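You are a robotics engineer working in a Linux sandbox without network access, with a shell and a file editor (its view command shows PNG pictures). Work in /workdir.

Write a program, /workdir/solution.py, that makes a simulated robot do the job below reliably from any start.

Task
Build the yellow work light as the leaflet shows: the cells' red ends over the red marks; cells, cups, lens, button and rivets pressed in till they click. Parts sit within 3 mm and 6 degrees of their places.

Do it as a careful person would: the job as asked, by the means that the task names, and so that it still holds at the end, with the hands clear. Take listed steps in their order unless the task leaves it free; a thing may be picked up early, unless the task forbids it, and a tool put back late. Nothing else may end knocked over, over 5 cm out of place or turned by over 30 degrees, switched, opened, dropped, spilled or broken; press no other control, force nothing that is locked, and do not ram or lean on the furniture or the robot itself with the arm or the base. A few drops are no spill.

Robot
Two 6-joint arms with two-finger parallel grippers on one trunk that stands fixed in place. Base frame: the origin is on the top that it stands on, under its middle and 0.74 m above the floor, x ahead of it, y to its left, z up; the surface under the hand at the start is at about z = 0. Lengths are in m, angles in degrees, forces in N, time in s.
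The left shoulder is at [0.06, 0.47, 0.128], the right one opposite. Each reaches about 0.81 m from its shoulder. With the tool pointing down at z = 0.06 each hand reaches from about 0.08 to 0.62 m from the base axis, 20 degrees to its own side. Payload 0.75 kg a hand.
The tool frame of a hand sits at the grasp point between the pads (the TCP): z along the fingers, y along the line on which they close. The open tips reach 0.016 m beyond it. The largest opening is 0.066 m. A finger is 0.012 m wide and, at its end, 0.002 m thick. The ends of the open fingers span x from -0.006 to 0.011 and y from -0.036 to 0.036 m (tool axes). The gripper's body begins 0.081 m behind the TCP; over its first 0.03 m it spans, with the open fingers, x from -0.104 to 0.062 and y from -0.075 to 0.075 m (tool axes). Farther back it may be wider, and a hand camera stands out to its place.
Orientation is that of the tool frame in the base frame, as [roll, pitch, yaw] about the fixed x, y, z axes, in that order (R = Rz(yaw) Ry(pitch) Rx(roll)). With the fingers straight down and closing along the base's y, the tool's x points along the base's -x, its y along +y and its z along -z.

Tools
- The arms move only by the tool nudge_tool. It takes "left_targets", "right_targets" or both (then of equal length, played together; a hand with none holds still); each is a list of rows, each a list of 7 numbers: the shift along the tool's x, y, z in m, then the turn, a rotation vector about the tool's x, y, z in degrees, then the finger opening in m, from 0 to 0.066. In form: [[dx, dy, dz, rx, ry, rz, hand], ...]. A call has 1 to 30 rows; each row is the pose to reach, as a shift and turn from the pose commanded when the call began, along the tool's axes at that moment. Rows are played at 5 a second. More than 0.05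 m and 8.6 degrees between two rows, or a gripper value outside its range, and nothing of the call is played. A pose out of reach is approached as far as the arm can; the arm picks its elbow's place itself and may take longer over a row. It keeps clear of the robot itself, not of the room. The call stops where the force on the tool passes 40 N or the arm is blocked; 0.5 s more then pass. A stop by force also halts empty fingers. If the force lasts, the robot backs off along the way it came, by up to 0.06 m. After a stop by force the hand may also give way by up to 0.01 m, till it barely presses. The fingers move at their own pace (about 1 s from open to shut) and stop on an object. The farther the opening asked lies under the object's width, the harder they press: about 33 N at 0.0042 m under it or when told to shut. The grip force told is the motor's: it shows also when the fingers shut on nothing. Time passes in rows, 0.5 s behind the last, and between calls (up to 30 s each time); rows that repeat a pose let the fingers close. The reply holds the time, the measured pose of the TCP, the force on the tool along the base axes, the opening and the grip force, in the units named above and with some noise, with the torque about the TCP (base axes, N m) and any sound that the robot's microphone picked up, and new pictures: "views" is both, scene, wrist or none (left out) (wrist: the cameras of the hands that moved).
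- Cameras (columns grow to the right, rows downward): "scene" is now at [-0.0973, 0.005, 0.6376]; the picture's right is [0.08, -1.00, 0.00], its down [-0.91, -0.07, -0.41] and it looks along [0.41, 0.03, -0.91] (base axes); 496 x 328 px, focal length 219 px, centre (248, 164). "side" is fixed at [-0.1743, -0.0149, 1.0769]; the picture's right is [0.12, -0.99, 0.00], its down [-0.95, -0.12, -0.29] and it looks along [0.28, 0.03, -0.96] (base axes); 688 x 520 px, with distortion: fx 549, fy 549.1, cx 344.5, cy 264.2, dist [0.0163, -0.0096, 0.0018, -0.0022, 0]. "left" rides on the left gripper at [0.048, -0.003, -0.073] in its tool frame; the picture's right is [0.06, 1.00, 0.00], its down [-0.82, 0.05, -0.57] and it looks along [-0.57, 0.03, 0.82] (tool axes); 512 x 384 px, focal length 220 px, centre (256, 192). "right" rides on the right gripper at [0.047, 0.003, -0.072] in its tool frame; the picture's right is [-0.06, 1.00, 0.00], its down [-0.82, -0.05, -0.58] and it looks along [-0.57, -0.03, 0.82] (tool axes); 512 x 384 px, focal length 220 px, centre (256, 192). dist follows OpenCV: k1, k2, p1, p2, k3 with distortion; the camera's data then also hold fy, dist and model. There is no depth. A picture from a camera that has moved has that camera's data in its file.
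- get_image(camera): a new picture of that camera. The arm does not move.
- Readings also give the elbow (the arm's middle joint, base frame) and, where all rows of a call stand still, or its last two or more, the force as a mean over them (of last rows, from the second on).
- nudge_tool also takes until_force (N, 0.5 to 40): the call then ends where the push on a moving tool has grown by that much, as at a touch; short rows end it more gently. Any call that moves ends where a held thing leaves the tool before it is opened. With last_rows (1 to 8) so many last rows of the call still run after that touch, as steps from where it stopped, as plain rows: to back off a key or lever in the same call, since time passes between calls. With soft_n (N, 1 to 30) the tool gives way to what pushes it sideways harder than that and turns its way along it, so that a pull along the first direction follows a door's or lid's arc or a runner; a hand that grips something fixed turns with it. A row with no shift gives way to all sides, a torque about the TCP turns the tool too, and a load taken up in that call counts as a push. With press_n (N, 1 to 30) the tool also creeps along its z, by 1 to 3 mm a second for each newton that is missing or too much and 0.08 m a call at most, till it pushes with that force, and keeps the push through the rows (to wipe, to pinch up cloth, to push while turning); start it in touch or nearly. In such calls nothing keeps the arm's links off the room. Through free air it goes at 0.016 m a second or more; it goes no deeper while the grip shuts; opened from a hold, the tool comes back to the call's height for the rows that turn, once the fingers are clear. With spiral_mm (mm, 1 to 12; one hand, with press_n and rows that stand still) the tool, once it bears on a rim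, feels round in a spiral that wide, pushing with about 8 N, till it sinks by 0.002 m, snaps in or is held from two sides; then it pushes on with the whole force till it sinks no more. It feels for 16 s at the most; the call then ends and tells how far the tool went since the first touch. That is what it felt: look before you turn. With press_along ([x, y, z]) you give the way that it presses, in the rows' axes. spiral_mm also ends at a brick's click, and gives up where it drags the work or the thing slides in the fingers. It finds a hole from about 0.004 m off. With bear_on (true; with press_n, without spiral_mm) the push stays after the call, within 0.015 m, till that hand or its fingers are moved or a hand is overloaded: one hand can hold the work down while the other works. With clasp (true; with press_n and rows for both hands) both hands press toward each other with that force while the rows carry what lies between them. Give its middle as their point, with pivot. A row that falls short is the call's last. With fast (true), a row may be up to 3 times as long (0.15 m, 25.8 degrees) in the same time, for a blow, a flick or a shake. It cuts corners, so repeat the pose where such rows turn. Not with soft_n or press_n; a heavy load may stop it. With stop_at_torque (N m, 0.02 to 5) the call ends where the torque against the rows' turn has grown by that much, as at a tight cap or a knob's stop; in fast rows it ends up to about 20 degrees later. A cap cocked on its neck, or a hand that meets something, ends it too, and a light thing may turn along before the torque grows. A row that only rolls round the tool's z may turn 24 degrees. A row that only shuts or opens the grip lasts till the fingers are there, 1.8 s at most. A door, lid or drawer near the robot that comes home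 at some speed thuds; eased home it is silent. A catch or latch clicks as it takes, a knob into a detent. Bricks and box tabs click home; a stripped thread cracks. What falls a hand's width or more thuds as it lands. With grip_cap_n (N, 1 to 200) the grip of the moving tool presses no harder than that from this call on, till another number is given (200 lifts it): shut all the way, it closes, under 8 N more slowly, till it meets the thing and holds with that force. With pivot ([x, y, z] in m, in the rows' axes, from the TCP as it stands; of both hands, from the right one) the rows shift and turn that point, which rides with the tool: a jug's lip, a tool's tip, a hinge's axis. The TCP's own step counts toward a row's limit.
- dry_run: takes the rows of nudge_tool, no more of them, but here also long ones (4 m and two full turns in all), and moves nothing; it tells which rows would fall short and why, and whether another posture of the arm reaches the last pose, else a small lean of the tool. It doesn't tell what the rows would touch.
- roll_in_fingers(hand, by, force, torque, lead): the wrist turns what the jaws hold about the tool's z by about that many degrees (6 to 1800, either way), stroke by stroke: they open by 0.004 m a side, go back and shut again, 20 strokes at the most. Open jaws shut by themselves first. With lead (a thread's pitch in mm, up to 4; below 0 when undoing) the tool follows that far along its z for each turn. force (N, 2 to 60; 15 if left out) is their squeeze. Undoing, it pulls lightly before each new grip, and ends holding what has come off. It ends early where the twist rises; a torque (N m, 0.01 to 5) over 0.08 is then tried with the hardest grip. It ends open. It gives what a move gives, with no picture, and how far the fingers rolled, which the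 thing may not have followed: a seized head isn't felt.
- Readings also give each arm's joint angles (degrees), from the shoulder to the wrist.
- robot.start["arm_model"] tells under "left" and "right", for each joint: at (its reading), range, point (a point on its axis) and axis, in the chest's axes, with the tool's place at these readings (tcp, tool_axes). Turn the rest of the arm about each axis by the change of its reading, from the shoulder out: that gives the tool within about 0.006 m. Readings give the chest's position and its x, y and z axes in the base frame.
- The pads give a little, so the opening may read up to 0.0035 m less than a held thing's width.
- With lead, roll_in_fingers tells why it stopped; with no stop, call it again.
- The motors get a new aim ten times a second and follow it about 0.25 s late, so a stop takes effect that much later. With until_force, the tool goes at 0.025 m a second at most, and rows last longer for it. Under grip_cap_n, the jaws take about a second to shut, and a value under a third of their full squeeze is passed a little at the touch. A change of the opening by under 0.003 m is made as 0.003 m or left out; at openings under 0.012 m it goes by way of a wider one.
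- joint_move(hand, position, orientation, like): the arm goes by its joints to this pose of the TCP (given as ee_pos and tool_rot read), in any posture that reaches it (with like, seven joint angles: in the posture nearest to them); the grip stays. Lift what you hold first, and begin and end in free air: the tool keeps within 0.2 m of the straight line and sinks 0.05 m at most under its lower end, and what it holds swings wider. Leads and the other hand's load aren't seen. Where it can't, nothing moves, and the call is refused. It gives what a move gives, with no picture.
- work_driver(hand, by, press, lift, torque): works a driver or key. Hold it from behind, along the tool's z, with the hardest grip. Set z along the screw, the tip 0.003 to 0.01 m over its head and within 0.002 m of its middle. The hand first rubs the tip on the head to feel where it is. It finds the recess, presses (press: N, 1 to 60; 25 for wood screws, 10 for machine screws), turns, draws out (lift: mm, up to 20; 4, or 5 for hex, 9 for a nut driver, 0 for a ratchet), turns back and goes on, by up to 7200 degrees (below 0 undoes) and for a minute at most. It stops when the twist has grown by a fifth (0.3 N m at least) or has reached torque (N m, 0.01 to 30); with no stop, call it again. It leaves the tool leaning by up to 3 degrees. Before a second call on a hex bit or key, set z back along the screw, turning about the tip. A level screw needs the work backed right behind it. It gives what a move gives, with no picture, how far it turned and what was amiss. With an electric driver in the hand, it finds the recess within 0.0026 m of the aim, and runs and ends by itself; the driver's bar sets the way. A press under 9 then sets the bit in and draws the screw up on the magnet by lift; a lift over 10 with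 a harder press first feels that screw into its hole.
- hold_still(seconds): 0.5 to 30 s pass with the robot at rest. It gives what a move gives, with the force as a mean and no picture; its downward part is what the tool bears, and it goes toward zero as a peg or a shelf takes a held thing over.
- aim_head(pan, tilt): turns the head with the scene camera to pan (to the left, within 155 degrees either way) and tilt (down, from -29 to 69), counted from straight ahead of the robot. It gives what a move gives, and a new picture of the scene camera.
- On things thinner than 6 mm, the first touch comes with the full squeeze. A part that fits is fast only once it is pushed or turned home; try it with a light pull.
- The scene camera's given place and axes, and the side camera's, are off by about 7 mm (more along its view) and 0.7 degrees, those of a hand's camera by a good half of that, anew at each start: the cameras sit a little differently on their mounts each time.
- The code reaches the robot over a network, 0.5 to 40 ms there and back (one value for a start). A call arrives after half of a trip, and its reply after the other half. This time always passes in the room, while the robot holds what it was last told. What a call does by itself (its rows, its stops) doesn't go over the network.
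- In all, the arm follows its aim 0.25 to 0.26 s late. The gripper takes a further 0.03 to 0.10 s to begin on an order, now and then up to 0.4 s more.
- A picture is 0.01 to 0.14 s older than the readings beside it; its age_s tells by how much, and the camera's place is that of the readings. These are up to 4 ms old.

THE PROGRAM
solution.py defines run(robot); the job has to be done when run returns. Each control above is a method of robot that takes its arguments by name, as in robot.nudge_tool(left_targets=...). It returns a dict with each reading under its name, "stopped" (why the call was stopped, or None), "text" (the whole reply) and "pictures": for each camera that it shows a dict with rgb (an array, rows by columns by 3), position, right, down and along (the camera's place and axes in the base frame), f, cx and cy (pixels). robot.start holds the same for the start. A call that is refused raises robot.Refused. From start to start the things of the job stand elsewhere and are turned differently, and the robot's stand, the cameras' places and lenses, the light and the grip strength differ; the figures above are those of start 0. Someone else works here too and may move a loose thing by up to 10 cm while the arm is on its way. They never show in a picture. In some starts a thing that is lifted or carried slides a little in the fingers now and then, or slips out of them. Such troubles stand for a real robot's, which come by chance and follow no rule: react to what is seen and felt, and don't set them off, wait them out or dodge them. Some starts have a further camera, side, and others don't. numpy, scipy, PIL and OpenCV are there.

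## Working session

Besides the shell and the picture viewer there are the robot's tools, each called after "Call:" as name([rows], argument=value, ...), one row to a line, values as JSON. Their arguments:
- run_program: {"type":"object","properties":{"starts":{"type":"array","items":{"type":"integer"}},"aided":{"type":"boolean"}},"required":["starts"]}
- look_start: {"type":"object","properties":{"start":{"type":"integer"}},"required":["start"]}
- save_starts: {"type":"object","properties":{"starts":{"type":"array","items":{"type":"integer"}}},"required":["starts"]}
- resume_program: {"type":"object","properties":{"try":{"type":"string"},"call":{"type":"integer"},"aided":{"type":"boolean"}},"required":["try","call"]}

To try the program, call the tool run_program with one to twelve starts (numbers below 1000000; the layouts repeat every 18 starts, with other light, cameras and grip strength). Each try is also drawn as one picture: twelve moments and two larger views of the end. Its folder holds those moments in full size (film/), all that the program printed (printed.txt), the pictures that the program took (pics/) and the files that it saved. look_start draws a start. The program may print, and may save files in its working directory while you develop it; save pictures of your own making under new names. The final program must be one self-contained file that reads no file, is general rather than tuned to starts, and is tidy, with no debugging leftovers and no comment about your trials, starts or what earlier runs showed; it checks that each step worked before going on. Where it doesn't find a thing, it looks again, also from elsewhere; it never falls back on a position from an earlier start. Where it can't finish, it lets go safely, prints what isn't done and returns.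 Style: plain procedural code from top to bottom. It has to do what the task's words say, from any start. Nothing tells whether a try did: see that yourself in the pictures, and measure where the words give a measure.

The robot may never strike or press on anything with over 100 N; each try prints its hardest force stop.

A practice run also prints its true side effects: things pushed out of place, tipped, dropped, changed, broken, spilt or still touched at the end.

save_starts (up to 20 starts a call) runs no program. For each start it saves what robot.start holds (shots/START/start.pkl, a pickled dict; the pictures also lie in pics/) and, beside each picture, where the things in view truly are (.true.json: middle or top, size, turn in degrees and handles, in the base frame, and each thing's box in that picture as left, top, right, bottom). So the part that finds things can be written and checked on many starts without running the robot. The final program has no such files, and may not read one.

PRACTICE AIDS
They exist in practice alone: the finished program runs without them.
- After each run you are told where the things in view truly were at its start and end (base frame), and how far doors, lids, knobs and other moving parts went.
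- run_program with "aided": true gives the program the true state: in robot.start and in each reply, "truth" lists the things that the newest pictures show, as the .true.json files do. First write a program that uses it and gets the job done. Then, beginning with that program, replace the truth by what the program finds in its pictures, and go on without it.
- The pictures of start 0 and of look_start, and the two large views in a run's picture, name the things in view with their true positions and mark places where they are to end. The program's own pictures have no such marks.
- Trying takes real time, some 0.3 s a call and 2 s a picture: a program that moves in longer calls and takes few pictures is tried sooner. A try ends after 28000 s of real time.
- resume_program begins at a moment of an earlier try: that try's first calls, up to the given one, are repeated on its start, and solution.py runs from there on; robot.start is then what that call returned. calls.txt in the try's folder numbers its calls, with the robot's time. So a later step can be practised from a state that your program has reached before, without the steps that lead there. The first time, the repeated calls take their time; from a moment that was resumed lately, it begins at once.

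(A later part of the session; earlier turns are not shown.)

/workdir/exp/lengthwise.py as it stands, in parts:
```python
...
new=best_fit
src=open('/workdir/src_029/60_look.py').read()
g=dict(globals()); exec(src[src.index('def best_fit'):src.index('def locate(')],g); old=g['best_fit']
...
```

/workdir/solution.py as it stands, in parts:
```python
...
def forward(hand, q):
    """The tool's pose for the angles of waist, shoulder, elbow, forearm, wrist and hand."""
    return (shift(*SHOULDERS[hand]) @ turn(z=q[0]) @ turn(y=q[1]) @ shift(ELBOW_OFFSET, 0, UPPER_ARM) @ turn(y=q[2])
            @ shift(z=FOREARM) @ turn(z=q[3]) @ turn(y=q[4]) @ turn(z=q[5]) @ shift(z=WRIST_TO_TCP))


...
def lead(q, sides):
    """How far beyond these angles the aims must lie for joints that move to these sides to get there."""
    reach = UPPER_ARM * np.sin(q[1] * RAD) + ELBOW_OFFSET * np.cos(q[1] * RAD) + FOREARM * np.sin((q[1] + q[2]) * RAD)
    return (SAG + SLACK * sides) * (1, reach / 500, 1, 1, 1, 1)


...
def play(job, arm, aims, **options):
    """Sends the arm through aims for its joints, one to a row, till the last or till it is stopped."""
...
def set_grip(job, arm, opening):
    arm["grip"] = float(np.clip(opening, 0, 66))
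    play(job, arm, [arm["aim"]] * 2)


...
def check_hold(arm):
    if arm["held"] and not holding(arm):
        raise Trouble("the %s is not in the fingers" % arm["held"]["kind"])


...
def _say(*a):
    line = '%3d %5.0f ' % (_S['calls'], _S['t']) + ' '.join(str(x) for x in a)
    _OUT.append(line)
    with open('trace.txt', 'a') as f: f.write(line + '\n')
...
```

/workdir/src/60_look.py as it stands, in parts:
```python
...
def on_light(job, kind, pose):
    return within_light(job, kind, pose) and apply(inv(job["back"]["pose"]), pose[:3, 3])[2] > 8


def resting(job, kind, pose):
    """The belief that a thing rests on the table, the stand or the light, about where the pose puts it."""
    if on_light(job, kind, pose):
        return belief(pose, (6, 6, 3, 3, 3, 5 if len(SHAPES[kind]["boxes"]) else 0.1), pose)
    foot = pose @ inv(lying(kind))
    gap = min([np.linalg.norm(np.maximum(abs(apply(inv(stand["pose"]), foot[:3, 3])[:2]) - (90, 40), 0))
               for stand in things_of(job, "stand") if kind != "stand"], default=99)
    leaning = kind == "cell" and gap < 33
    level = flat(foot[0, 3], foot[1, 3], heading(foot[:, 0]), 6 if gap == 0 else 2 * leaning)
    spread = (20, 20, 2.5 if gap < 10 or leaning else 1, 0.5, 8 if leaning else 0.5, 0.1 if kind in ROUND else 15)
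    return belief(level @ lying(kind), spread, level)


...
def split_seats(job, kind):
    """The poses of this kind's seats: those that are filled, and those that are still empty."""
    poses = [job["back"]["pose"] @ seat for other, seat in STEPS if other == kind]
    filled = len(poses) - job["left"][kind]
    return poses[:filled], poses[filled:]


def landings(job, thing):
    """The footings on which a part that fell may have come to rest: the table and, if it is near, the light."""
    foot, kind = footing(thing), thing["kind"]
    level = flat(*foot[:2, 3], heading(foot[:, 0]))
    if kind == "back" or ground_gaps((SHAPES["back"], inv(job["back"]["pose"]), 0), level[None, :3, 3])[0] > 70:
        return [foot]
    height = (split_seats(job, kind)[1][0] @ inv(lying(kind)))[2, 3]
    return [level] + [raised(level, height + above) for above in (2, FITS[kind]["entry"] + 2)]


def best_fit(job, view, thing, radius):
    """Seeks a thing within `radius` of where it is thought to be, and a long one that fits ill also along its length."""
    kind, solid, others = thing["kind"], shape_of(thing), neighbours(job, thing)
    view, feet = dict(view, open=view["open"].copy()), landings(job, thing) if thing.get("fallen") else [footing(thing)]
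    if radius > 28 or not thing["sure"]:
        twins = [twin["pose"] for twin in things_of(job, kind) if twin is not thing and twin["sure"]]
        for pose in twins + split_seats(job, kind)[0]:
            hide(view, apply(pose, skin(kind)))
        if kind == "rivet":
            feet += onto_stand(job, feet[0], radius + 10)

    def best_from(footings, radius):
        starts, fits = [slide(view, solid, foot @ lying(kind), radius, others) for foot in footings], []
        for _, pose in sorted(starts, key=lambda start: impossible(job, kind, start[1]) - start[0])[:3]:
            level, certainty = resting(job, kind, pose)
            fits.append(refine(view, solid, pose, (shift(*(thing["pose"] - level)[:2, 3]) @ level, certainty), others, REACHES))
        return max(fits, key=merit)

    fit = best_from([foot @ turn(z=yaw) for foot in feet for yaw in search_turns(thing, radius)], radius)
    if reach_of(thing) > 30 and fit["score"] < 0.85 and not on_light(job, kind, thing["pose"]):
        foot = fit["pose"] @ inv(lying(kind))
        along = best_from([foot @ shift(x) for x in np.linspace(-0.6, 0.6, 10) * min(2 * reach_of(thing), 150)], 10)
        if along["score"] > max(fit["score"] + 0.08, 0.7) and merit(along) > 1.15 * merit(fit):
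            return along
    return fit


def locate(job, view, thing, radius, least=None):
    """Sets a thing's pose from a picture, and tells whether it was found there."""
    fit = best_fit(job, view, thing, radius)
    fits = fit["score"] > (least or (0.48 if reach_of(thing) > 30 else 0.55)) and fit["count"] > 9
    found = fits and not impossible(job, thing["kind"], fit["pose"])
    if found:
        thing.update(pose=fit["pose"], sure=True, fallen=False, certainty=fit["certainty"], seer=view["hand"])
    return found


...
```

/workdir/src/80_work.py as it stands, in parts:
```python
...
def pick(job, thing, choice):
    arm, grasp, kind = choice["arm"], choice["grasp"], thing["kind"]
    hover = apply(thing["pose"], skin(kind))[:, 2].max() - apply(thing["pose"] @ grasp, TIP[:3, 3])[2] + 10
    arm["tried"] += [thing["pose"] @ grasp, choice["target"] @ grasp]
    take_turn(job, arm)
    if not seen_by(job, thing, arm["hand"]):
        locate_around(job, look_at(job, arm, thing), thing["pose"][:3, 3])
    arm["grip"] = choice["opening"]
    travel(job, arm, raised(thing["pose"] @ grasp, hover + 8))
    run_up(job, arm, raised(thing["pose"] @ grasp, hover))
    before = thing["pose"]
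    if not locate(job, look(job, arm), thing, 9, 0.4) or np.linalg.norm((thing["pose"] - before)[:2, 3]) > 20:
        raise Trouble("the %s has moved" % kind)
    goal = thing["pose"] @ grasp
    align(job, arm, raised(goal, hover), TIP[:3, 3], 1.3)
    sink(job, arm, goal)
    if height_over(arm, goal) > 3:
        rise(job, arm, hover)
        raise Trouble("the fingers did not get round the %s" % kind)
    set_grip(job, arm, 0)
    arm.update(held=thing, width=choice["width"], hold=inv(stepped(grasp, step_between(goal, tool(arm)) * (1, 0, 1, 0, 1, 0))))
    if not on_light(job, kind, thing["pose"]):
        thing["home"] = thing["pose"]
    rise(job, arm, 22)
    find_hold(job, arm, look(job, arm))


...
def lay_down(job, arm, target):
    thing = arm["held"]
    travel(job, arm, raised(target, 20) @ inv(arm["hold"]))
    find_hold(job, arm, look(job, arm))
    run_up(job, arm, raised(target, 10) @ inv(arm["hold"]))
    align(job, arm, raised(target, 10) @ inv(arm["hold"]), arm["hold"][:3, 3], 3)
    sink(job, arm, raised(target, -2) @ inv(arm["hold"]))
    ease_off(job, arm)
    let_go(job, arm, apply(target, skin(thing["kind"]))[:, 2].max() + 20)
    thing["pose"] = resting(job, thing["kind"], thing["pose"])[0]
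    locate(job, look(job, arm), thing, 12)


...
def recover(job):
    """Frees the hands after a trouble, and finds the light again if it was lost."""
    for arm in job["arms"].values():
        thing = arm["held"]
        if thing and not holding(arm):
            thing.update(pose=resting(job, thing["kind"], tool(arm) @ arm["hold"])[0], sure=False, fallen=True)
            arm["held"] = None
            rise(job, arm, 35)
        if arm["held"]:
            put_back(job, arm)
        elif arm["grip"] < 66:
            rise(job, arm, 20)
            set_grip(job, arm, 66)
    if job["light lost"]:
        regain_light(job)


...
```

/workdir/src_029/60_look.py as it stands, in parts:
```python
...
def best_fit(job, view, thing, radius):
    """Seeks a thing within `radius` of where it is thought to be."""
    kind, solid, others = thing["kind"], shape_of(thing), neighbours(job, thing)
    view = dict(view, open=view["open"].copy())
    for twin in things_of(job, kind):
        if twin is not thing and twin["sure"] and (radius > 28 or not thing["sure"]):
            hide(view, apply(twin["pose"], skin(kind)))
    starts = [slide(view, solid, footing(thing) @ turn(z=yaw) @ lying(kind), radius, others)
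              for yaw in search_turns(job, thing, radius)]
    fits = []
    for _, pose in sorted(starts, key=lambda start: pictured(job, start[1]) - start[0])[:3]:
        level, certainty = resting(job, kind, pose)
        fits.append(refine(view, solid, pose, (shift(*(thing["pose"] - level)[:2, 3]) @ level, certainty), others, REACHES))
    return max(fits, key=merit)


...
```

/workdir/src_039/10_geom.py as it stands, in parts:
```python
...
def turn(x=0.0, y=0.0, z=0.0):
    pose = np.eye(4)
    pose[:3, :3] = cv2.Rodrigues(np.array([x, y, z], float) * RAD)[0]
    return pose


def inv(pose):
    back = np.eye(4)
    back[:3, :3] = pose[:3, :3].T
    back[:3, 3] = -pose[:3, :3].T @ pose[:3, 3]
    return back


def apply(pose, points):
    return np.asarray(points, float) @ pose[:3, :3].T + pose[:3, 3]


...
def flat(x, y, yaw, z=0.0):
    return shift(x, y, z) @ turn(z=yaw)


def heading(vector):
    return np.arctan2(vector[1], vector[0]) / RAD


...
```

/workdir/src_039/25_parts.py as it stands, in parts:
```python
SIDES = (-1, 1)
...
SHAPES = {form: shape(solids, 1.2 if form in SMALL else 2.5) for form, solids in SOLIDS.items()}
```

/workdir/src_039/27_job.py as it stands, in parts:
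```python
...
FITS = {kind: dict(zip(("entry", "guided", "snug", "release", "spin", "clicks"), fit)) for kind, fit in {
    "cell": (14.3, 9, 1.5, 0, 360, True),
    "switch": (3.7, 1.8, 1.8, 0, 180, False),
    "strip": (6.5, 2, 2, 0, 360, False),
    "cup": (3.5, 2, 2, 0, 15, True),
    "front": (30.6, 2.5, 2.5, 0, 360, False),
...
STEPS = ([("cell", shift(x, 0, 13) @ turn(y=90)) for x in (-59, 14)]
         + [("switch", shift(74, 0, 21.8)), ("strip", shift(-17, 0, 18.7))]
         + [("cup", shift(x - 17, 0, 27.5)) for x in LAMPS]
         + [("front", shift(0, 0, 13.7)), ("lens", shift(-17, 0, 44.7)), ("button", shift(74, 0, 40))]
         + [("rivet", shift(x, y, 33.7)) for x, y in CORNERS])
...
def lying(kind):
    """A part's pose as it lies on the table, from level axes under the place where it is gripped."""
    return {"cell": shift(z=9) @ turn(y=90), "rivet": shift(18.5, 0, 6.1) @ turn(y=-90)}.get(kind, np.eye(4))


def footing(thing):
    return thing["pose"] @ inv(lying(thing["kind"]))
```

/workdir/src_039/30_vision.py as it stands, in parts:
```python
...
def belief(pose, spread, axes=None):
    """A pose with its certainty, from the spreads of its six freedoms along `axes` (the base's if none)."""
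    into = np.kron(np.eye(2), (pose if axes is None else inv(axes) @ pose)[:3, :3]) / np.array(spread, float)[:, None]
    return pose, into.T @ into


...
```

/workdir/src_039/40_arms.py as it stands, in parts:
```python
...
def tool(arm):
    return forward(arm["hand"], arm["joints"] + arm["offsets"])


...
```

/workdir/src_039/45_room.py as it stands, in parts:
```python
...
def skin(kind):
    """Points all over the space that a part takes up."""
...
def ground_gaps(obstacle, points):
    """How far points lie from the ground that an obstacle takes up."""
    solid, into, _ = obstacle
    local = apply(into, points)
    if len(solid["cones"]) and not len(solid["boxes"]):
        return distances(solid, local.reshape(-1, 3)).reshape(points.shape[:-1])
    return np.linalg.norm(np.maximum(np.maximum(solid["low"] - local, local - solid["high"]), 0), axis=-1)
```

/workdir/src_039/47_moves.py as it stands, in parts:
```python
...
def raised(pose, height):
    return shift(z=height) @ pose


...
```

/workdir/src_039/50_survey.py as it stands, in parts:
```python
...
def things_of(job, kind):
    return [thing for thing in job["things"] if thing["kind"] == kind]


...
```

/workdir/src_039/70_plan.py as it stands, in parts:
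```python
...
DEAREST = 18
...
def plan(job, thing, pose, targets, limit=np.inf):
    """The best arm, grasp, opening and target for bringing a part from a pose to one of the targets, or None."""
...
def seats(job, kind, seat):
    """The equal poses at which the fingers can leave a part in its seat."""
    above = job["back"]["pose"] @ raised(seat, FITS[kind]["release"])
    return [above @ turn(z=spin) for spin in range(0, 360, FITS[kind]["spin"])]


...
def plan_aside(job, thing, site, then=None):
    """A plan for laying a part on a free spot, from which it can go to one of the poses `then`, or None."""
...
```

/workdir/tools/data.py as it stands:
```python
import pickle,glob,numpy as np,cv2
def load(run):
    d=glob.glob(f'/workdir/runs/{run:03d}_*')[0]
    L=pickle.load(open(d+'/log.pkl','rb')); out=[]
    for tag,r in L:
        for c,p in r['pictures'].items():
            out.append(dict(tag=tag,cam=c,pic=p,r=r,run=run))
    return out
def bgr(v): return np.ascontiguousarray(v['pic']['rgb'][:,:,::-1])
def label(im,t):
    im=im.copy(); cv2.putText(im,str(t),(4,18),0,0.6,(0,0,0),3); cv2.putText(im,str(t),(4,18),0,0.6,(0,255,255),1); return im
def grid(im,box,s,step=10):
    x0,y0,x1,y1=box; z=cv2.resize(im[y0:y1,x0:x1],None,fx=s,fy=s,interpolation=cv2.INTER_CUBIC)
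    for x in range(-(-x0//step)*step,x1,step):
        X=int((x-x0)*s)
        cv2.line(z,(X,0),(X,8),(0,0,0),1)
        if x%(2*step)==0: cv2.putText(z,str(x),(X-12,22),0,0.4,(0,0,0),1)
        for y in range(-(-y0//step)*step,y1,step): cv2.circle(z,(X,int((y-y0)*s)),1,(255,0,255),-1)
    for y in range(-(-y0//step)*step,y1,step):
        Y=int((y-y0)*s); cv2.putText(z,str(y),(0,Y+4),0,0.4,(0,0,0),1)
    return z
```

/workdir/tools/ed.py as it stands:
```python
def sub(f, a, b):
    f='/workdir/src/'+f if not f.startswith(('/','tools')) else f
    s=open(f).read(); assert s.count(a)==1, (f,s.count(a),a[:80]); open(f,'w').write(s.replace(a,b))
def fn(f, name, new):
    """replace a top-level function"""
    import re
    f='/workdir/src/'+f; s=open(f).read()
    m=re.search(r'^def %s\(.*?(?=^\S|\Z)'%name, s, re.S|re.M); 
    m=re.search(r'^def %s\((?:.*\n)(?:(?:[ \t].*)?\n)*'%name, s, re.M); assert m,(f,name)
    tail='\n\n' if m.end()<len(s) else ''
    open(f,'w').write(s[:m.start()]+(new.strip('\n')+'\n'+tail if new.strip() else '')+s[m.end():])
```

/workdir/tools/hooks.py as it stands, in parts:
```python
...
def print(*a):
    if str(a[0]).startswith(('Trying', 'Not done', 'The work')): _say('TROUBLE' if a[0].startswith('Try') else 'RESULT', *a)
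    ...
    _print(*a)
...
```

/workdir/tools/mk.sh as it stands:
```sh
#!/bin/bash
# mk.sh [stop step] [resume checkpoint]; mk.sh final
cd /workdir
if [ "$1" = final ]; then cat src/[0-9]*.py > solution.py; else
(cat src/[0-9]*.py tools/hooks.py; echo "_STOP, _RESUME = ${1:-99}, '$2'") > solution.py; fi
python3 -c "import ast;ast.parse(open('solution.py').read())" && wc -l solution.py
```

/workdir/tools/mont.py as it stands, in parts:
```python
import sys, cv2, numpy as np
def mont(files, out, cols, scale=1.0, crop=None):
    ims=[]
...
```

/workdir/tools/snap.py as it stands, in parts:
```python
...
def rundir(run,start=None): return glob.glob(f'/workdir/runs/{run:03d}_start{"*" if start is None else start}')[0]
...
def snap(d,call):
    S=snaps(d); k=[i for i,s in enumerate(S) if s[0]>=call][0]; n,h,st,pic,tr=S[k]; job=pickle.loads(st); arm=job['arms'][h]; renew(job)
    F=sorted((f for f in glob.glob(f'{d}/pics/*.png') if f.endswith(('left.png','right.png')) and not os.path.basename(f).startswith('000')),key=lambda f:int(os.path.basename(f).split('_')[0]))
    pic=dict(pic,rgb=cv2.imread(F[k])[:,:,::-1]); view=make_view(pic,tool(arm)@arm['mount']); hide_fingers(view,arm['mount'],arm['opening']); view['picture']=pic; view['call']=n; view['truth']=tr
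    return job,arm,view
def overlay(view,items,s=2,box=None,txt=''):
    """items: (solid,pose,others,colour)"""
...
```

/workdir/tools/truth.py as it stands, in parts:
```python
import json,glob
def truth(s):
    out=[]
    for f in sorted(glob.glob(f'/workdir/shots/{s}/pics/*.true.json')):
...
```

```bash
cd /workdir && python3 - <<'EOF'
exec(open('/workdir/tools/ed.py').read())
sub('60_look.py', '''def resting(job, kind, pose):
    """The belief that a thing rests on the table, the stand or the light, about where the pose puts it."""
    if on_light(job, kind, pose):
''', '''def gap_to_light(job, kind, pose):
    return ground_gaps((SHAPES["back"], inv(job["back"]["pose"]), 0), apply(pose, skin(kind))).min()


def resting(job, thing, pose):
    """The belief that a thing rests on the table, the stand or the light, about where the pose puts it."""
    kind = thing["kind"]
    if thing.get("fallen") and gap_to_light(job, kind, pose) < 1:
        return belief(pose, (10, 10, 10, 15, 15, 10), pose)
    if on_light(job, kind, pose):
''')
fn('60_look.py', 'landings', '''def landings(job, thing):
    """The footings on which a part that fell may have come to rest: the table and, if it is near, the light."""
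    foot, kind = footing(thing), thing["kind"]
    level = flat(*foot[:2, 3], heading(foot[:, 0]))
    if gap_to_light(job, kind, thing["pose"]) > 45:
        return [level]
    height = (split_seats(job, kind)[1][0] @ inv(lying(kind)))[2, 3]
    return [raised(level, z) for z in (0, height + 2, height + FITS[kind]["entry"] + 2)] + [
        raised(level, 12) @ turn(x=25 * side) for side in SIDES]
''')
sub('60_look.py', '''    view, feet = dict(view, open=view["open"].copy()), landings(job, thing) if thing.get("fallen") else [footing(thing)]
''', '''    view = dict(view, open=view["open"].copy())
    feet = landings(job, thing) if thing.get("fallen") and not thing["sure"] else [footing(thing)]
''')
sub('60_look.py', 'resting(job, kind, pose)\n            fits', 'resting(job, thing, pose)\n            fits')
sub('60_look.py', 'sure=True, fallen=False, ', 'sure=True, ')
sub('80_work.py', 'resting(job, thing["kind"], thing["pose"])[0]', 'resting(job, thing, thing["pose"])[0]')
sub('80_work.py', '''            thing.update(pose=resting(job, thing["kind"], tool(arm) @ arm["hold"])[0], sure=False, fallen=True)
''', '''            thing.update(pose=resting(job, thing, tool(arm) @ arm["hold"])[0], sure=False, fallen=thing is not job["back"])
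''')
sub('80_work.py', '''    if not on_light(job, kind, thing["pose"]):
        thing["home"] = thing["pose"]
''', '''    if not thing.pop("fallen", False) and not on_light(job, kind, thing["pose"]):
        thing["home"] = thing["pose"]
''')
EOF
grep -n "def ground_gaps" -A12 src/45_room.py
cat > exp/lean.py <<'EOF'
exec(open('/workdir/tools/snap.py').read())
def _p(T): return np.r_[T[:3, 3], Rotation.from_matrix(T[:3, :3]).as_euler('xyz', degrees=True)]
d = rundir(41, 7401); ims = []
job0, arm, view = snap(d, 161); t0 = things_of(job0, 'strip')[0]; print('guess', _p(t0['pose']), t0['sure'], t0.get('fallen'))
pose, sure = t0['pose'], False
for c, r in ((161, 28), (164, 9), (173, 28), (175, 50), (177, 28)):
    job, arm, view = snap(d, c); view['hand'] = arm['hand']; t = things_of(job, 'strip')[0]
    for fresh in (0, 1) if r > 20 else (0,):
        t.update(pose=t0['pose'] if fresh else pose, sure=sure and not fresh, fallen=True)
        a = time.time(); f = best_fit(job, view, t, r)
        print(c, r, fresh, 's%.2f n%.0f' % (f['score'], f['count']), _p(f['pose']), 'centre', apply(f['pose'], (0, 0, 6.2)), '%.1fs' % (time.time() - a))
        if not fresh: keep = f['pose']
    pose, sure = keep, True
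    ims.append(overlay(view, [(SHAPES['strip'], pose, [], (0, 0, 255))], 1, (0, 0, 512, 300)))
t.update(pose=pose, sure=True)
ch = plan(job, t, pose, seats(job, 'strip', STEPS[3][1]), DEAREST); print(ch and (ch['cost'], ch['opening'], _p(pose @ ch['grasp'])))
ch = plan_aside(job, t, job['back']['pose'], seats(job, 'strip', STEPS[3][1])); print(ch and (ch['cost'], ch['opening'], _p(pose @ ch['grasp'])))
mont(ims, '/workdir/v/a.png', 3)
EOF
python3 exp/lean.py
```

```text
94:def ground_gaps(obstacle, points):
95-    """How far points lie from the ground that an obstacle takes up."""
96-    solid, into, _ = obstacle
97-    local = apply(into, points)
98-    if len(solid["cones"]) and not len(solid["boxes"]):
99-        return distances(solid, local.reshape(-1, 3)).reshape(points.shape[:-1])
100-    return np.linalg.norm(np.maximum(np.maximum(solid["low"] - local, local - solid["high"]), 0), axis=-1)Traceback (most recent call last):
  File "/workdir/exp/lean.py", line 1, in <module>
    exec(open('/workdir/tools/snap.py').read())
    ~~~~^^^^^^^^^^^^^^^^^^^^^^^^^^^^^^^^^^^^^^^
  File "<string>", line 32, in <module>
IndexError: list index out of range
```

```bash
cd /workdir && python3 - <<'EOF'
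exec(open('/workdir/tools/ed.py').read())
sub('60_look.py', 'if gap_to_light(job, kind, thing["pose"]) > 45:', 'if gap_to_light(job, kind, level @ lying(kind)) > 45:')
EOF
sed -i "1s/.*/import sys; sys.path.insert(0, '\/workdir\/tools')\nfrom snap import */" exp/lean.py; python3 exp/lean.py
```

```text
guess [191.68 168.75   0.     0.     0.   -13.57] False True
161 28 0 s0.12 n31 [194.09 151.74  14.09 -19.41  -5.5  -22.07] centre [194.35 153.86  19.91] 0.8s
161 28 1 s0.12 n31 [194.09 151.74  14.09 -19.41  -5.5  -22.07] centre [194.35 153.86  19.91] 0.8s
164 9 0 s0.04 n10 [190.03 154.47  12.11 -13.39  -5.63 -21.63] centre [190.01 156.03  18.12] 0.0s
173 28 0 s0.09 n25 [185.67 178.37  17.54 -22.67  -3.44 -13.36] centre [185.89 180.77  23.25] 0.2s
173 28 1 s0.11 n27 [169.42 171.47  11.62  20.51 -12.15 171.95] centre [170.94 173.45  17.3 ] 0.8s
175 50 0 s0.44 n124 [175.63 173.96  23.2  -23.88  -3.22 -11.73] centre [175.83 176.48  28.86] 0.4s
175 50 1 s0.41 n124 [191.65 176.43   0.4    5.6    8.88 167.92] centre [190.85 177.22   6.49] 1.2s
177 28 0 s0.33 n73 [175.87 184.5   22.43 -23.81  -0.05 -12.6 ] centre [176.41 186.94  28.11] 0.3s
177 28 1 s0.36 n82 [184.01 165.19  -4.62   2.79  -5.53 167.44] centre [184.66 165.35   1.55] 0.8s
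(np.float64(1.3316711898450153), 59, array([ 180.85,  190.83,   38.91, -156.19,    0.05,  167.4 ]))
(np.float64(1.9280315210810508), 59, array([ 180.85,  190.83,   38.91, -156.19,    0.05,  167.4 ]))
```

View /workdir/v/a.png

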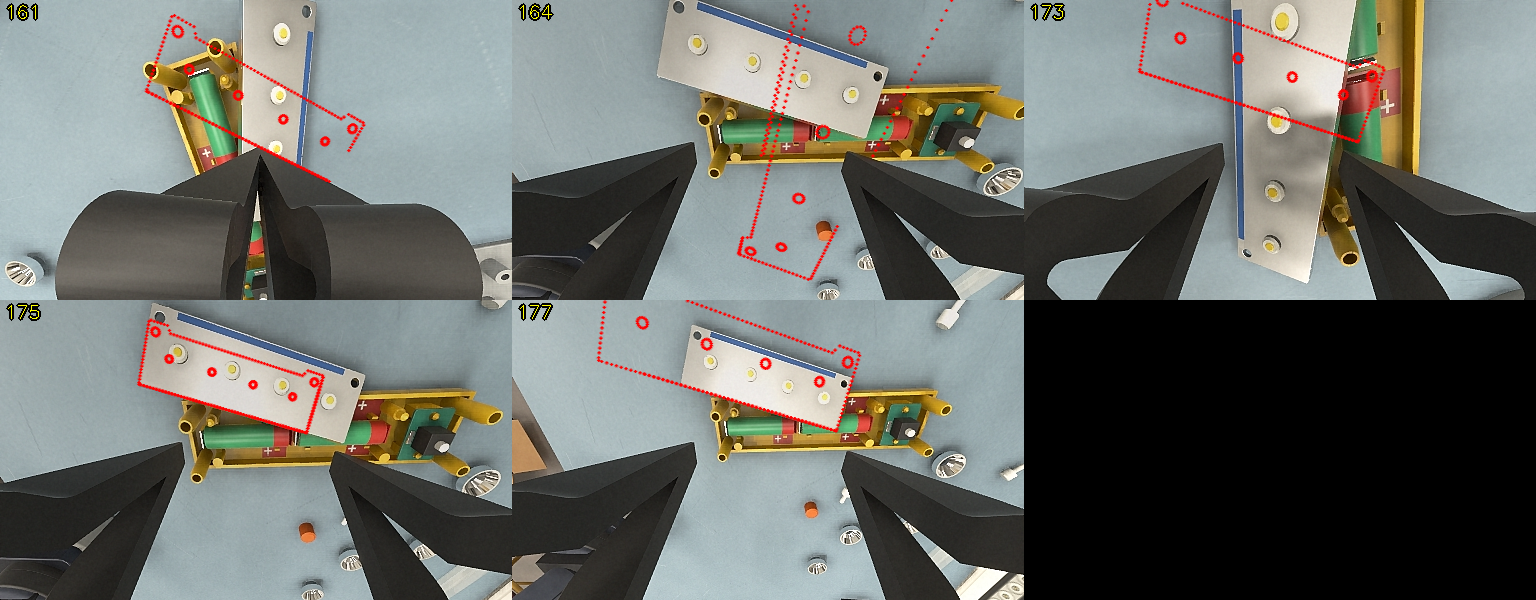

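```bash
cd /workdir && python3 - <<'EOF'
s = open('tools/snap.py').read()
s = s.replace("    pic=dict(pic,rgb=cv2.imread(F[k])", "    import json\n    k=min(range(k,min(k+5,len(F))),key=lambda i:round(float(np.linalg.norm(np.array(json.load(open(F[i][:-3]+'json'))['position'])-np.array(pic['position']))),4))\n    pic=dict(pic,rgb=cv2.imread(F[k])")
open('tools/snap.py','w').write(s)
EOF
python3 exp/lean.py
```

```text
guess [191.68 168.75   0.     0.     0.   -13.57] False True
161 28 0 s0.96 n273 [195.76 172.86  10.4  -24.52  -1.3  -12.28] centre [196.19 175.4   16.04] 0.6s
161 28 1 s0.96 n273 [195.76 172.86  10.4  -24.52  -1.3  -12.28] centre [196.19 175.4   16.04] 0.6s
164 9 0 s0.93 n189 [195.94 173.36  10.84 -24.98  -1.38 -12.22] centre [196.36 175.95  16.46] 0.0s
173 28 0 s0.97 n273 [195.48 172.37  10.5  -24.65  -1.34 -12.3 ] centre [195.9  174.92  16.14] 0.2s
173 28 1 s0.97 n273 [195.48 172.37  10.5  -24.66  -1.34 -12.3 ] centre [195.9  174.92  16.14] 0.6s
175 50 0 s0.98 n265 [195.56 172.31  10.59 -24.44  -1.35 -12.31] centre [195.97 174.84  16.23] 0.2s
175 50 1 s0.98 n265 [195.55 172.31  10.59 -24.45  -1.35 -12.31] centre [195.97 174.84  16.23] 0.9s
177 28 0 s0.97 n281 [195.81 172.78  10.68 -24.57  -1.44 -12.31] centre [196.22 175.33  16.32] 0.2s
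177 28 1 s0.97 n281 [195.81 172.78  10.69 -24.58  -1.44 -12.31] centre [196.22 175.33  16.32] 0.7s
(np.float64(1.3030729975260429), 59, array([ 200.42,  179.43,   27.13, -155.43,    1.44,  167.69]))
(np.float64(1.8994333287620784), 59, array([ 200.42,  179.43,   27.13, -155.43,    1.44,  167.69]))
```

View /workdir/v/a.png

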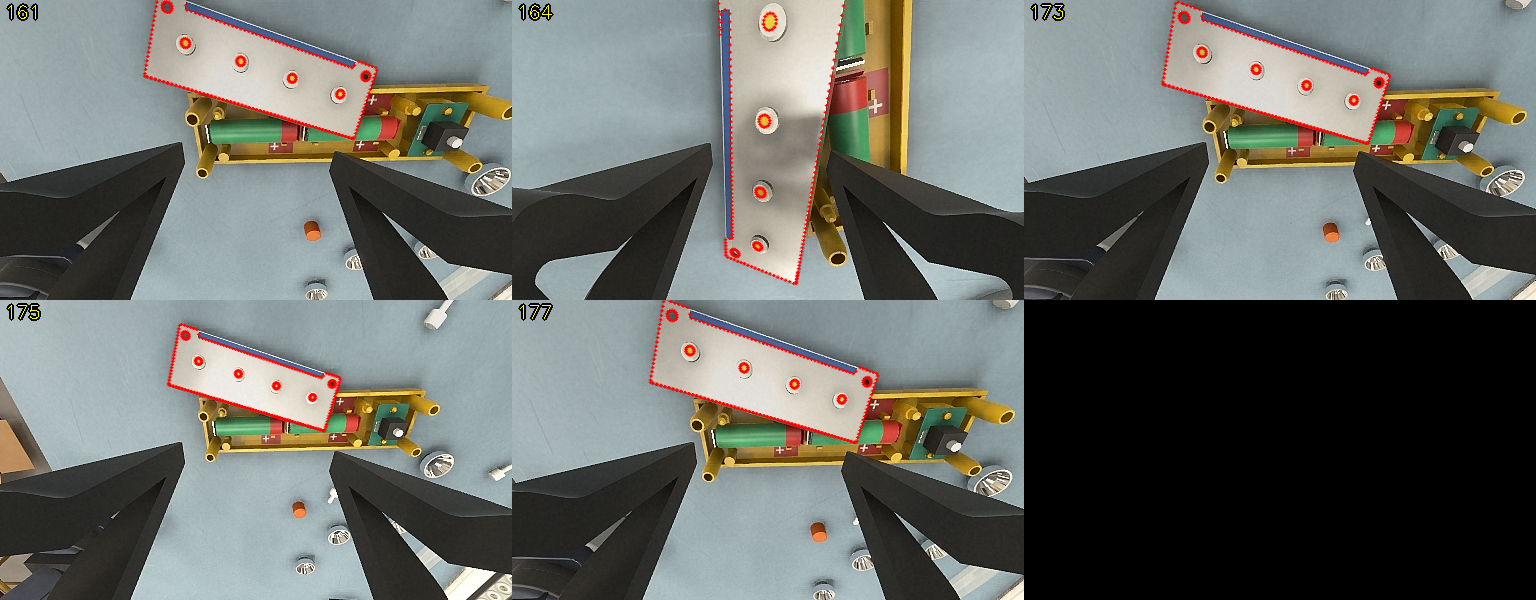

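```bash
cd /workdir && cat > tools/fault_edge.py <<'EOF'
_rng = np.random.default_rng()
_DROP = {'kinds': ['strip', 'front', 'lens'], 'y': _rng.uniform(15, 50)}
_free_move = free_move
def free_move(job, arm, aims):
    if arm['held'] and arm['held']['kind'] in _DROP['kinds']:
        for n, q in enumerate(aims, 1):
            x, y, z = (inv(job['back']['pose']) @ forward(arm['hand'], q - lead(q, 0) + arm['offsets']) @ arm['hold'])[:3, 3]
            if abs(x) < 90 and _DROP['y'] - 14 < abs(y) < _DROP['y'] and z > 30:
                play(job, arm, aims[:n])
                _DROP['kinds'].remove(arm['held']['kind']); _DROP['y'] = _rng.uniform(15, 50)
                _say('DROP', arm['held']['kind'], 'rel', _p(inv(job['back']['pose']) @ tool(arm) @ arm['hold']))
                set_grip(job, arm, arm['width'] + 7); play(job, arm, [arm['aim']] * 2); set_grip(job, arm, 0); play(job, arm, [arm['aim']] * 3)
                check_hold(arm)
                _say('DROP stayed'); aims = aims[n:] or aims[-1:]
                break
    return _free_move(job, arm, aims)
EOF
tools/mk.sh 10 && cat tools/fault_edge.py >> solution.py && python3 -c "import ast;ast.parse(open('solution.py').read())"
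```

```text
2237 solution.py
```

Call:
run_program(starts=[7408,7409,7410,7411,7412,7413], aided=true)

```text
start 7408: the program ran to its end; ended at 1067 s after 534 calls; force stops 0; side effects: none; picture: runs/042_start7408/film.png
truly, at the start (base frame, m): work light back middle [0.335, -0.045, 0.022], turned -93.0 degrees; switch board middle [0.464, 0.26, 0.012], turned -71.0 degrees; lamp strip middle [0.268, -0.268, 0.006], turned -167.0 degrees; work light front middle [0.443, -0.384, 0.017], turned 81.0 degrees; lithium cell middle [0.154, 0.342, 0.009], turned 174.0 degrees; lithium cell middle [0.199, -0.001, 0.009], turned -108.0 degrees; beam cup middle [0.265, -0.13, 0.008], turned -53.0 degrees; beam cup middle [0.402, -0.175, 0.008], turned 106.0 degrees; beam cup middle [0.562, -0.339, 0.008], turned -62.0 degrees; beam cup middle [0.312, -0.394, 0.008], turned -140.0 degrees; bar lens middle [0.407, 0.089, 0.006], turned 85.0 degrees; rubber button middle [0.373, 0.191, 0.009], turned -77.0 degrees; push rivet middle [0.157, 0.062, 0.006], turned -137.0 degrees; push rivet middle [0.178, 0.16, 0.006], turned 166.0 degrees; push rivet middle [0.302, -0.189, 0.006], turned -135.0 degrees; push rivet middle [0.188, -0.173, 0.006], turned 143.0 degrees
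truly, at the end (base frame, m): work light back middle [0.237, -0.037, 0.022], turned 15.0 degrees; switch board middle [0.309, -0.018, 0.034], turned 15.0 degrees; lamp strip middle [0.221, -0.042, 0.025], turned 15.0 degrees; work light front middle [0.188, 0.078, 0.02], turned 12.0 degrees; lithium cell middle [0.251, -0.034, 0.013], turned 15.0 degrees; lithium cell middle [0.18, -0.053, 0.014], turned 15.0 degrees; beam cup middle [0.204, -0.046, 0.036], turned 69.0 degrees; beam cup middle [0.237, -0.037, 0.036], turned 107.0 degrees; beam cup middle [0.27, -0.028, 0.036], turned -46.0 degrees; beam cup middle [0.172, -0.055, 0.036], turned 40.0 degrees; bar lens middle [0.407, 0.089, 0.006], turned 85.0 degrees; push rivet middle [0.178, 0.077, 0.006], turned 167.0 degrees; push rivet middle [0.178, 0.16, 0.006], turned 166.0 degrees; push rivet middle [0.302, -0.189, 0.006], turned -135.0 degrees; push rivet middle [0.188, -0.173, 0.006], turned 143.0 degrees; key torch middle [0.285, -0.79, 0.011], turned 71.0 degrees
Trying again: the strip is not in the fingers
Trying again: the front is not in the fingers
Not done: front, lens, button, rivet, rivet, rivet, rivet
518  1068 END cpu 201

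start 7409: the program ran to its end; ended at 2776 s after 1692 calls; force stops 11, the hardest at 47 N; side effects: none; picture: runs/042_start7409/film.png
truly, at the start (base frame, m): work light back middle [0.338, -0.051, 0.022], turned -85.0 degrees; switch board middle [0.461, 0.311, 0.012], turned 123.0 degrees; lamp strip middle [0.186, -0.275, 0.006], turned 172.0 degrees; work light front middle [0.289, -0.452, 0.017], turned -143.0 degrees; lithium cell middle [0.401, 0.082, 0.009], turned 92.0 degrees; lithium cell middle [0.094, 0.266, 0.009], turned 34.0 degrees; beam cup middle [0.232, -0.004, 0.008], turned 4.0 degrees; beam cup middle [0.177, -0.031, 0.008], turned -150.0 degrees; beam cup middle [0.53, -0.405, 0.008], turned 71.0 degrees; beam cup middle [0.248, -0.151, 0.008], turned -26.0 degrees; bar lens middle [0.472, 0.067, 0.006], turned -87.0 degrees; rubber button middle [0.272, -0.036, 0.009], turned -96.0 degrees; push rivet middle [0.467, -0.093, 0.006], turned 72.0 degrees; push rivet middle [0.126, 0.033, 0.006], turned -105.0 degrees; push rivet middle [0.21, 0.102, 0.006], turned 142.0 degrees; push rivet middle [0.477, 0.2, 0.006], turned 55.0 degrees
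truly, at the end (base frame, m): work light back middle [0.235, 0.04, 0.022], turned -15.0 degrees; switch board middle [0.307, 0.021, 0.034], turned 165.0 degrees; lamp strip middle [0.219, 0.044, 0.025], turned -14.0 degrees; work light front middle [0.235, 0.041, 0.031], turned 165.0 degrees; lithium cell middle [0.249, 0.037, 0.013], turned -15.0 degrees; lithium cell middle [0.178, 0.055, 0.013], turned -15.0 degrees; beam cup middle [0.17, 0.057, 0.036], turned 93.0 degrees; beam cup middle [0.236, 0.04, 0.036], turned -119.0 degrees; beam cup middle [0.269, 0.032, 0.036], turned 71.0 degrees; beam cup middle [0.203, 0.049, 0.036], turned 65.0 degrees; bar lens middle [0.221, 0.045, 0.053], turned -16.0 degrees; rubber button middle [0.272, -0.036, 0.009], turned -96.0 degrees; push rivet middle [0.467, -0.093, 0.006], turned 72.0 degrees; push rivet middle [0.171, -0.152, 0.006], turned 121.0 degrees; push rivet middle [0.218, 0.081, 0.006], turned 75.0 degrees; push rivet middle [0.477, 0.2, 0.006], turned 55.0 degrees
Trying again: stopped in row 3 (right hand): the held thing left the tool; the commanded pose is now the measured one
Trying again: stopped in row 10 (right hand): the held thing left the tool; the commanded pose is now the measured one
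Trying again: the lens is not in the fingers
Trying again: the lens does not go in
Trying again: the lens does not go in
Trying again: the lens does not go in
Trying again: the lens does not go in
Trying again: the lens does not go in
Trying again: the lens does not go in
Trying again: stopped in row 1 (left hand): the held thing left the tool; the commanded pose is now the measured one
Not done: lens, button, rivet, rivet, rivet, rivet
1656  2776 END cpu 106

start 7410: the program ran to its end; ended at 2913 s after 1725 calls; force stops 8, the hardest at 46 N; side effects: none; picture: runs/042_start7410/film.png
truly, at the start (base frame, m): work light back middle [0.353, 0.195, 0.022], turned -97.0 degrees; switch board middle [0.423, 0.002, 0.012], turned -27.0 degrees; lamp strip middle [0.335, -0.019, 0.006], turned 86.0 degrees; work light front middle [0.43, -0.2, 0.017], turned -171.0 degrees; lithium cell middle [0.229, 0.545, 0.009], turned 158.0 degrees; lithium cell middle [0.474, 0.285, 0.009], turned 57.0 degrees; beam cup middle [0.176, 0.039, 0.008], turned -48.0 degrees; beam cup middle [0.449, 0.198, 0.008], turned 109.0 degrees; beam cup middle [0.485, -0.035, 0.008], turned 90.0 degrees; beam cup middle [0.257, -0.26, 0.008], turned -178.0 degrees; bar lens middle [0.272, 0.21, 0.006], turned 95.0 degrees; rubber button middle [0.368, 0.496, 0.009], turned 47.0 degrees; push rivet middle [0.424, 0.36, 0.006], turned -151.0 degrees; push rivet middle [0.504, 0.162, 0.006], turned 66.0 degrees; push rivet middle [0.24, 0.064, 0.006], turned 141.0 degrees; push rivet middle [0.465, 0.069, 0.006], turned 106.0 degrees
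truly, at the end (base frame, m): work light back middle [0.247, -0.034, 0.022], turned 15.0 degrees; switch board middle [0.318, -0.016, 0.034], turned 15.0 degrees; lamp strip middle [0.231, -0.038, 0.025], turned 15.0 degrees; work light front middle [0.247, -0.035, 0.031], turned 15.0 degrees; lithium cell middle [0.19, -0.049, 0.013], turned 15.0 degrees; lithium cell middle [0.26, -0.031, 0.013], turned 15.0 degrees; beam cup middle [0.214, -0.043, 0.036], turned -122.0 degrees; beam cup middle [0.247, -0.034, 0.036], turned 127.0 degrees; beam cup middle [0.28, -0.025, 0.036], turned 76.0 degrees; beam cup middle [0.182, -0.052, 0.036], turned -23.0 degrees; bar lens middle [0.228, -0.039, 0.054], turned -166.0 degrees; rubber button middle [0.368, 0.496, 0.009], turned 47.0 degrees; push rivet middle [0.424, 0.36, 0.006], turned -151.0 degrees; push rivet middle [0.504, 0.162, 0.006], turned 66.0 degrees; push rivet middle [0.281, 0.192, 0.006], turned 39.0 degrees; push rivet middle [0.465, 0.069, 0.006], turned 106.0 degrees
Trying again: the strip is not in the fingers
Trying again: the strip cannot be gripped
Trying again: the fingers did not get round the strip
Trying again: the fingers did not get round the strip
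Trying again: the front is not in the fingers
Trying again: the fingers did not get round the front
Trying again: the lens is not in the fingers
Trying again: the lens does not go in
Trying again: stopped in row 3 (left hand): the held thing left the tool; the commanded pose is now the measured one
Trying again: the lens does not go in
Trying again: the lens does not go in
Trying again: the lens does not go in
Trying again: the lens does not go in
Trying again: the lens does not go in
Trying again: the lens does not go in
Trying again: stopped in row 3 (left hand): the held thing left the tool; the commanded pose is now the measured one
Trying again: the lens does not go in
Not done: lens, button, rivet, rivet, rivet, rivet
1705  2913 END cpu 110

start 7411: the program ran to its end; ended at 4237 s after 2276 calls; force stops 0; side effects: none; picture: runs/042_start7411/film.png
truly, at the start (base frame, m): work light back middle [0.142, 0.129, 0.022], turned -106.0 degrees; switch board middle [-0.018, 0.191, 0.012], turned 32.0 degrees; lamp strip middle [0.186, -0.163, 0.006], turned -61.0 degrees; work light front middle [0.391, -0.254, 0.017], turned 40.0 degrees; lithium cell middle [0.36, 0.271, 0.009], turned 28.0 degrees; lithium cell middle [0.242, 0.332, 0.014], turned 149.0 degrees; beam cup middle [0.209, -0.393, 0.008], turned 160.0 degrees; beam cup middle [0.252, 0.166, 0.008], turned -151.0 degrees; beam cup middle [0.356, -0.072, 0.008], turned -80.0 degrees; beam cup middle [0.014, -0.088, 0.008], turned 72.0 degrees; bar lens middle [0.335, 0.037, 0.006], turned -155.0 degrees; rubber button middle [-0.018, 0.282, 0.009], turned 97.0 degrees; push rivet middle [0.47, 0.395, 0.006], turned -113.0 degrees; push rivet middle [0.422, 0.229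, 0.006], turned 23.0 degrees; push rivet middle [0.345, 0.113, 0.006], turned -61.0 degrees; push rivet middle [0.33, 0.201, 0.006], turned 93.0 degrees
truly, at the end (base frame, m): work light back middle [0.243, 0.038, 0.022], turned -14.0 degrees; switch board middle [0.315, 0.019, 0.034], turned 166.0 degrees; lamp strip middle [0.226, 0.042, 0.025], turned -15.0 degrees; work light front middle [0.186, -0.078, 0.017], turned 1.0 degrees; lithium cell middle [0.256, 0.035, 0.013], turned -14.0 degrees; lithium cell middle [0.186, 0.053, 0.013], turned -14.0 degrees; beam cup middle [0.176, 0.055, 0.036], turned -65.0 degrees; beam cup middle [0.209, 0.047, 0.036], turned 89.0 degrees; beam cup middle [0.275, 0.03, 0.036], turned -142.0 degrees; beam cup middle [0.242, 0.038, 0.036], turned -78.0 degrees; bar lens middle [0.37, 0.402, 0.006], turned 121.0 degrees; rubber button middle [-0.018, 0.282, 0.009], turned 97.0 degrees; push rivet middle [0.47, 0.395, 0.006], turned -113.0 degrees; push rivet middle [0.422, 0.229, 0.006], turned 23.0 degrees; push rivet middle [0.345, 0.113, 0.006], turned -62.0 degrees; push rivet middle [0.33, 0.201, 0.006], turned 93.0 degrees
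Trying again: the front is not in the fingers
Trying again: the front does not go in
Trying again: the front does not go in
Trying again: the front does not go in
Trying again: the front does not go in
Trying again: the front does not go in
Trying again: the front does not go in
Trying again: the front does not go in
Trying again: the front does not go in
Trying again: the front does not go in
Trying again: the front does not go in
Trying again: the front does not go in
Trying again: the front does not go in
Trying again: the front does not go in
Trying again: the front does not go in
Trying again: the front does not go in
Trying again: the front does not go in
Trying again: the front does not go in
Trying again: the front does not go in
Trying again: the front does not go in
Not done: front, lens, button, rivet, rivet, rivet, rivet
2261  4237 END cpu 233

start 7412: the program ran to its end; ended at 393 s after 215 calls; force stops 0; side effects: none; picture: runs/042_start7412/film.png
truly, at the start (base frame, m): work light back middle [0.18, 0.036, 0.022], turned 156.0 degrees; switch board middle [0.434, -0.072, 0.012], turned -84.0 degrees; lamp strip middle [0.067, -0.089, 0.006], turned -175.0 degrees; work light front middle [0.434, -0.365, 0.017], turned -1.0 degrees; lithium cell middle [0.218, 0.43, 0.009], turned -155.0 degrees; lithium cell middle [0.059, 0.191, 0.009], turned -63.0 degrees; beam cup middle [0.268, -0.31, 0.008], turned 106.0 degrees; beam cup middle [0.188, -0.111, 0.008], turned -28.0 degrees; beam cup middle [0.267, -0.228, 0.008], turned 152.0 degrees; beam cup middle [0.213, -0.351, 0.008], turned 17.0 degrees; bar lens middle [0.329, -0.146, 0.006], turned 179.0 degrees; rubber button middle [0.276, 0.157, 0.009], turned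 -123.0 degrees; push rivet middle [0.323, 0.136, 0.006], turned 13.0 degrees; push rivet middle [0.191, 0.224, 0.012], turned -94.0 degrees; push rivet middle [0.417, 0.05, 0.006], turned 28.0 degrees; push rivet middle [0.396, 0.265, 0.006], turned 124.0 degrees
truly, at the end (base frame, m): work light back middle [0.236, 0.032, 0.022], turned 165.0 degrees; switch board middle [0.165, 0.051, 0.034], turned -16.0 degrees; lamp strip middle [0.216, 0.005, 0.02], turned 169.0 degrees; work light front middle [0.434, -0.365, 0.017], turned -1.0 degrees; lithium cell middle [0.293, 0.017, 0.013], turned 165.0 degrees; lithium cell middle [0.222, 0.036, 0.013], turned 165.0 degrees; beam cup middle [0.268, -0.31, 0.008], turned 106.0 degrees; beam cup middle [0.188, -0.111, 0.008], turned -28.0 degrees; beam cup middle [0.267, -0.228, 0.008], turned 152.0 degrees; beam cup middle [0.213, -0.351, 0.008], turned 17.0 degrees; bar lens middle [0.329, -0.146, 0.006], turned 179.0 degrees; rubber button middle [0.276, 0.157, 0.009], turned -123.0 degrees; push rivet middle [0.323, 0.136, 0.006], turned 13.0 degrees; push rivet middle [0.191, 0.224, 0.012], turned -94.0 degrees; push rivet middle [0.417, 0.05, 0.006], turned 28.0 degrees; push rivet middle [0.396, 0.265, 0.006], turned 124.0 degrees
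Trying again: the strip is not in the fingers
Trying again: the arm does not come onto its pose
Trying again: the strip cannot be looked at
Trying again: the strip cannot be looked at
Trying again: the strip cannot be looked at
Trying again: the strip cannot be looked at
Trying again: the strip cannot be looked at
Trying again: the strip cannot be looked at
Trying again: the strip cannot be looked at
Trying again: the strip cannot be looked at
Trying again: the strip cannot be looked at
Trying again: the strip cannot be looked at
Trying again: the strip cannot be looked at
Trying again: the strip cannot be looked at
Trying again: the strip cannot be looked at
Trying again: the strip cannot be looked at
Trying again: the strip cannot be looked at
Trying again: the strip cannot be looked at
Trying again: the strip cannot be looked at
Trying again: the strip cannot be looked at
Trying again: no clear way
Trying again: no clear way
Trying again: no clear way
Not done: strip, cup, cup, cup, cup, front, lens, button, rivet, rivet, rivet, rivet
205   393 END cpu 87

start 7413: the program ran to its end; ended at 1691 s after 854 calls; force stops 0; side effects: none; picture: runs/042_start7413/film.png
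truly, at the start (base frame, m): work light back middle [0.272, 0.02, 0.022], turned 82.0 degrees; switch board middle [0.081, 0.051, 0.012], turned -157.0 degrees; lamp strip middle [0.111, -0.244, 0.006], turned 138.0 degrees; work light front middle [0.362, -0.214, 0.017], turned -77.0 degrees; lithium cell middle [0.32, 0.201, 0.009], turned -19.0 degrees; lithium cell middle [-0.034, 0.164, 0.009], turned 52.0 degrees; beam cup middle [0.15, -0.077, 0.008], turned 159.0 degrees; beam cup middle [0.275, -0.136, 0.008], turned -131.0 degrees; beam cup middle [0.146, -0.367, 0.008], turned 102.0 degrees; beam cup middle [0.408, -0.38, 0.008], turned 102.0 degrees; bar lens middle [0.372, -0.006, 0.006], turned -88.0 degrees; rubber button middle [0.329, 0.327, 0.009], turned -36.0 degrees; push rivet middle [0.38, 0.2, 0.006], turned 120.0 degrees; push rivet middle [0.175, 0.36, 0.006], turned -81.0 degrees; push rivet middle [0.189, 0.42, 0.006], turned 29.0 degrees; push rivet middle [0.161, 0.044, 0.006], turned 69.0 degrees
truly, at the end (base frame, m): work light back middle [0.232, 0.031, 0.022], turned -29.0 degrees; switch board middle [0.297, -0.006, 0.034], turned 150.0 degrees; lamp strip middle [0.218, 0.038, 0.025], turned -29.0 degrees; work light front middle [0.329, 0.127, 0.02], turned -26.0 degrees; lithium cell middle [0.245, 0.024, 0.013], turned -29.0 degrees; lithium cell middle [0.181, 0.059, 0.013], turned -29.0 degrees; beam cup middle [0.263, 0.014, 0.036], turned -156.0 degrees; beam cup middle [0.233, 0.03, 0.036], turned -41.0 degrees; beam cup middle [0.173, 0.063, 0.036], turned -145.0 degrees; beam cup middle [0.203, 0.047, 0.036], turned -137.0 degrees; bar lens middle [0.372, -0.006, 0.006], turned -88.0 degrees; push rivet middle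 [0.38, 0.2, 0.006], turned 120.0 degrees; push rivet middle [0.175, 0.36, 0.006], turned -81.0 degrees; push rivet middle [0.189, 0.42, 0.006], turned 29.0 degrees; push rivet middle [0.141, -0.01, 0.006], turned 151.0 degrees; key torch middle [0.285, -0.74, 0.011], turned 71.0 degrees
Trying again: the cell has moved
Trying again: the front is not in the fingers
Trying again: the front does not go in
Trying again: the front does not go in
Trying again: the front does not go in
Not done: front, lens, button, rivet, rivet, rivet, rivet
849  1691 END cpu 221
```

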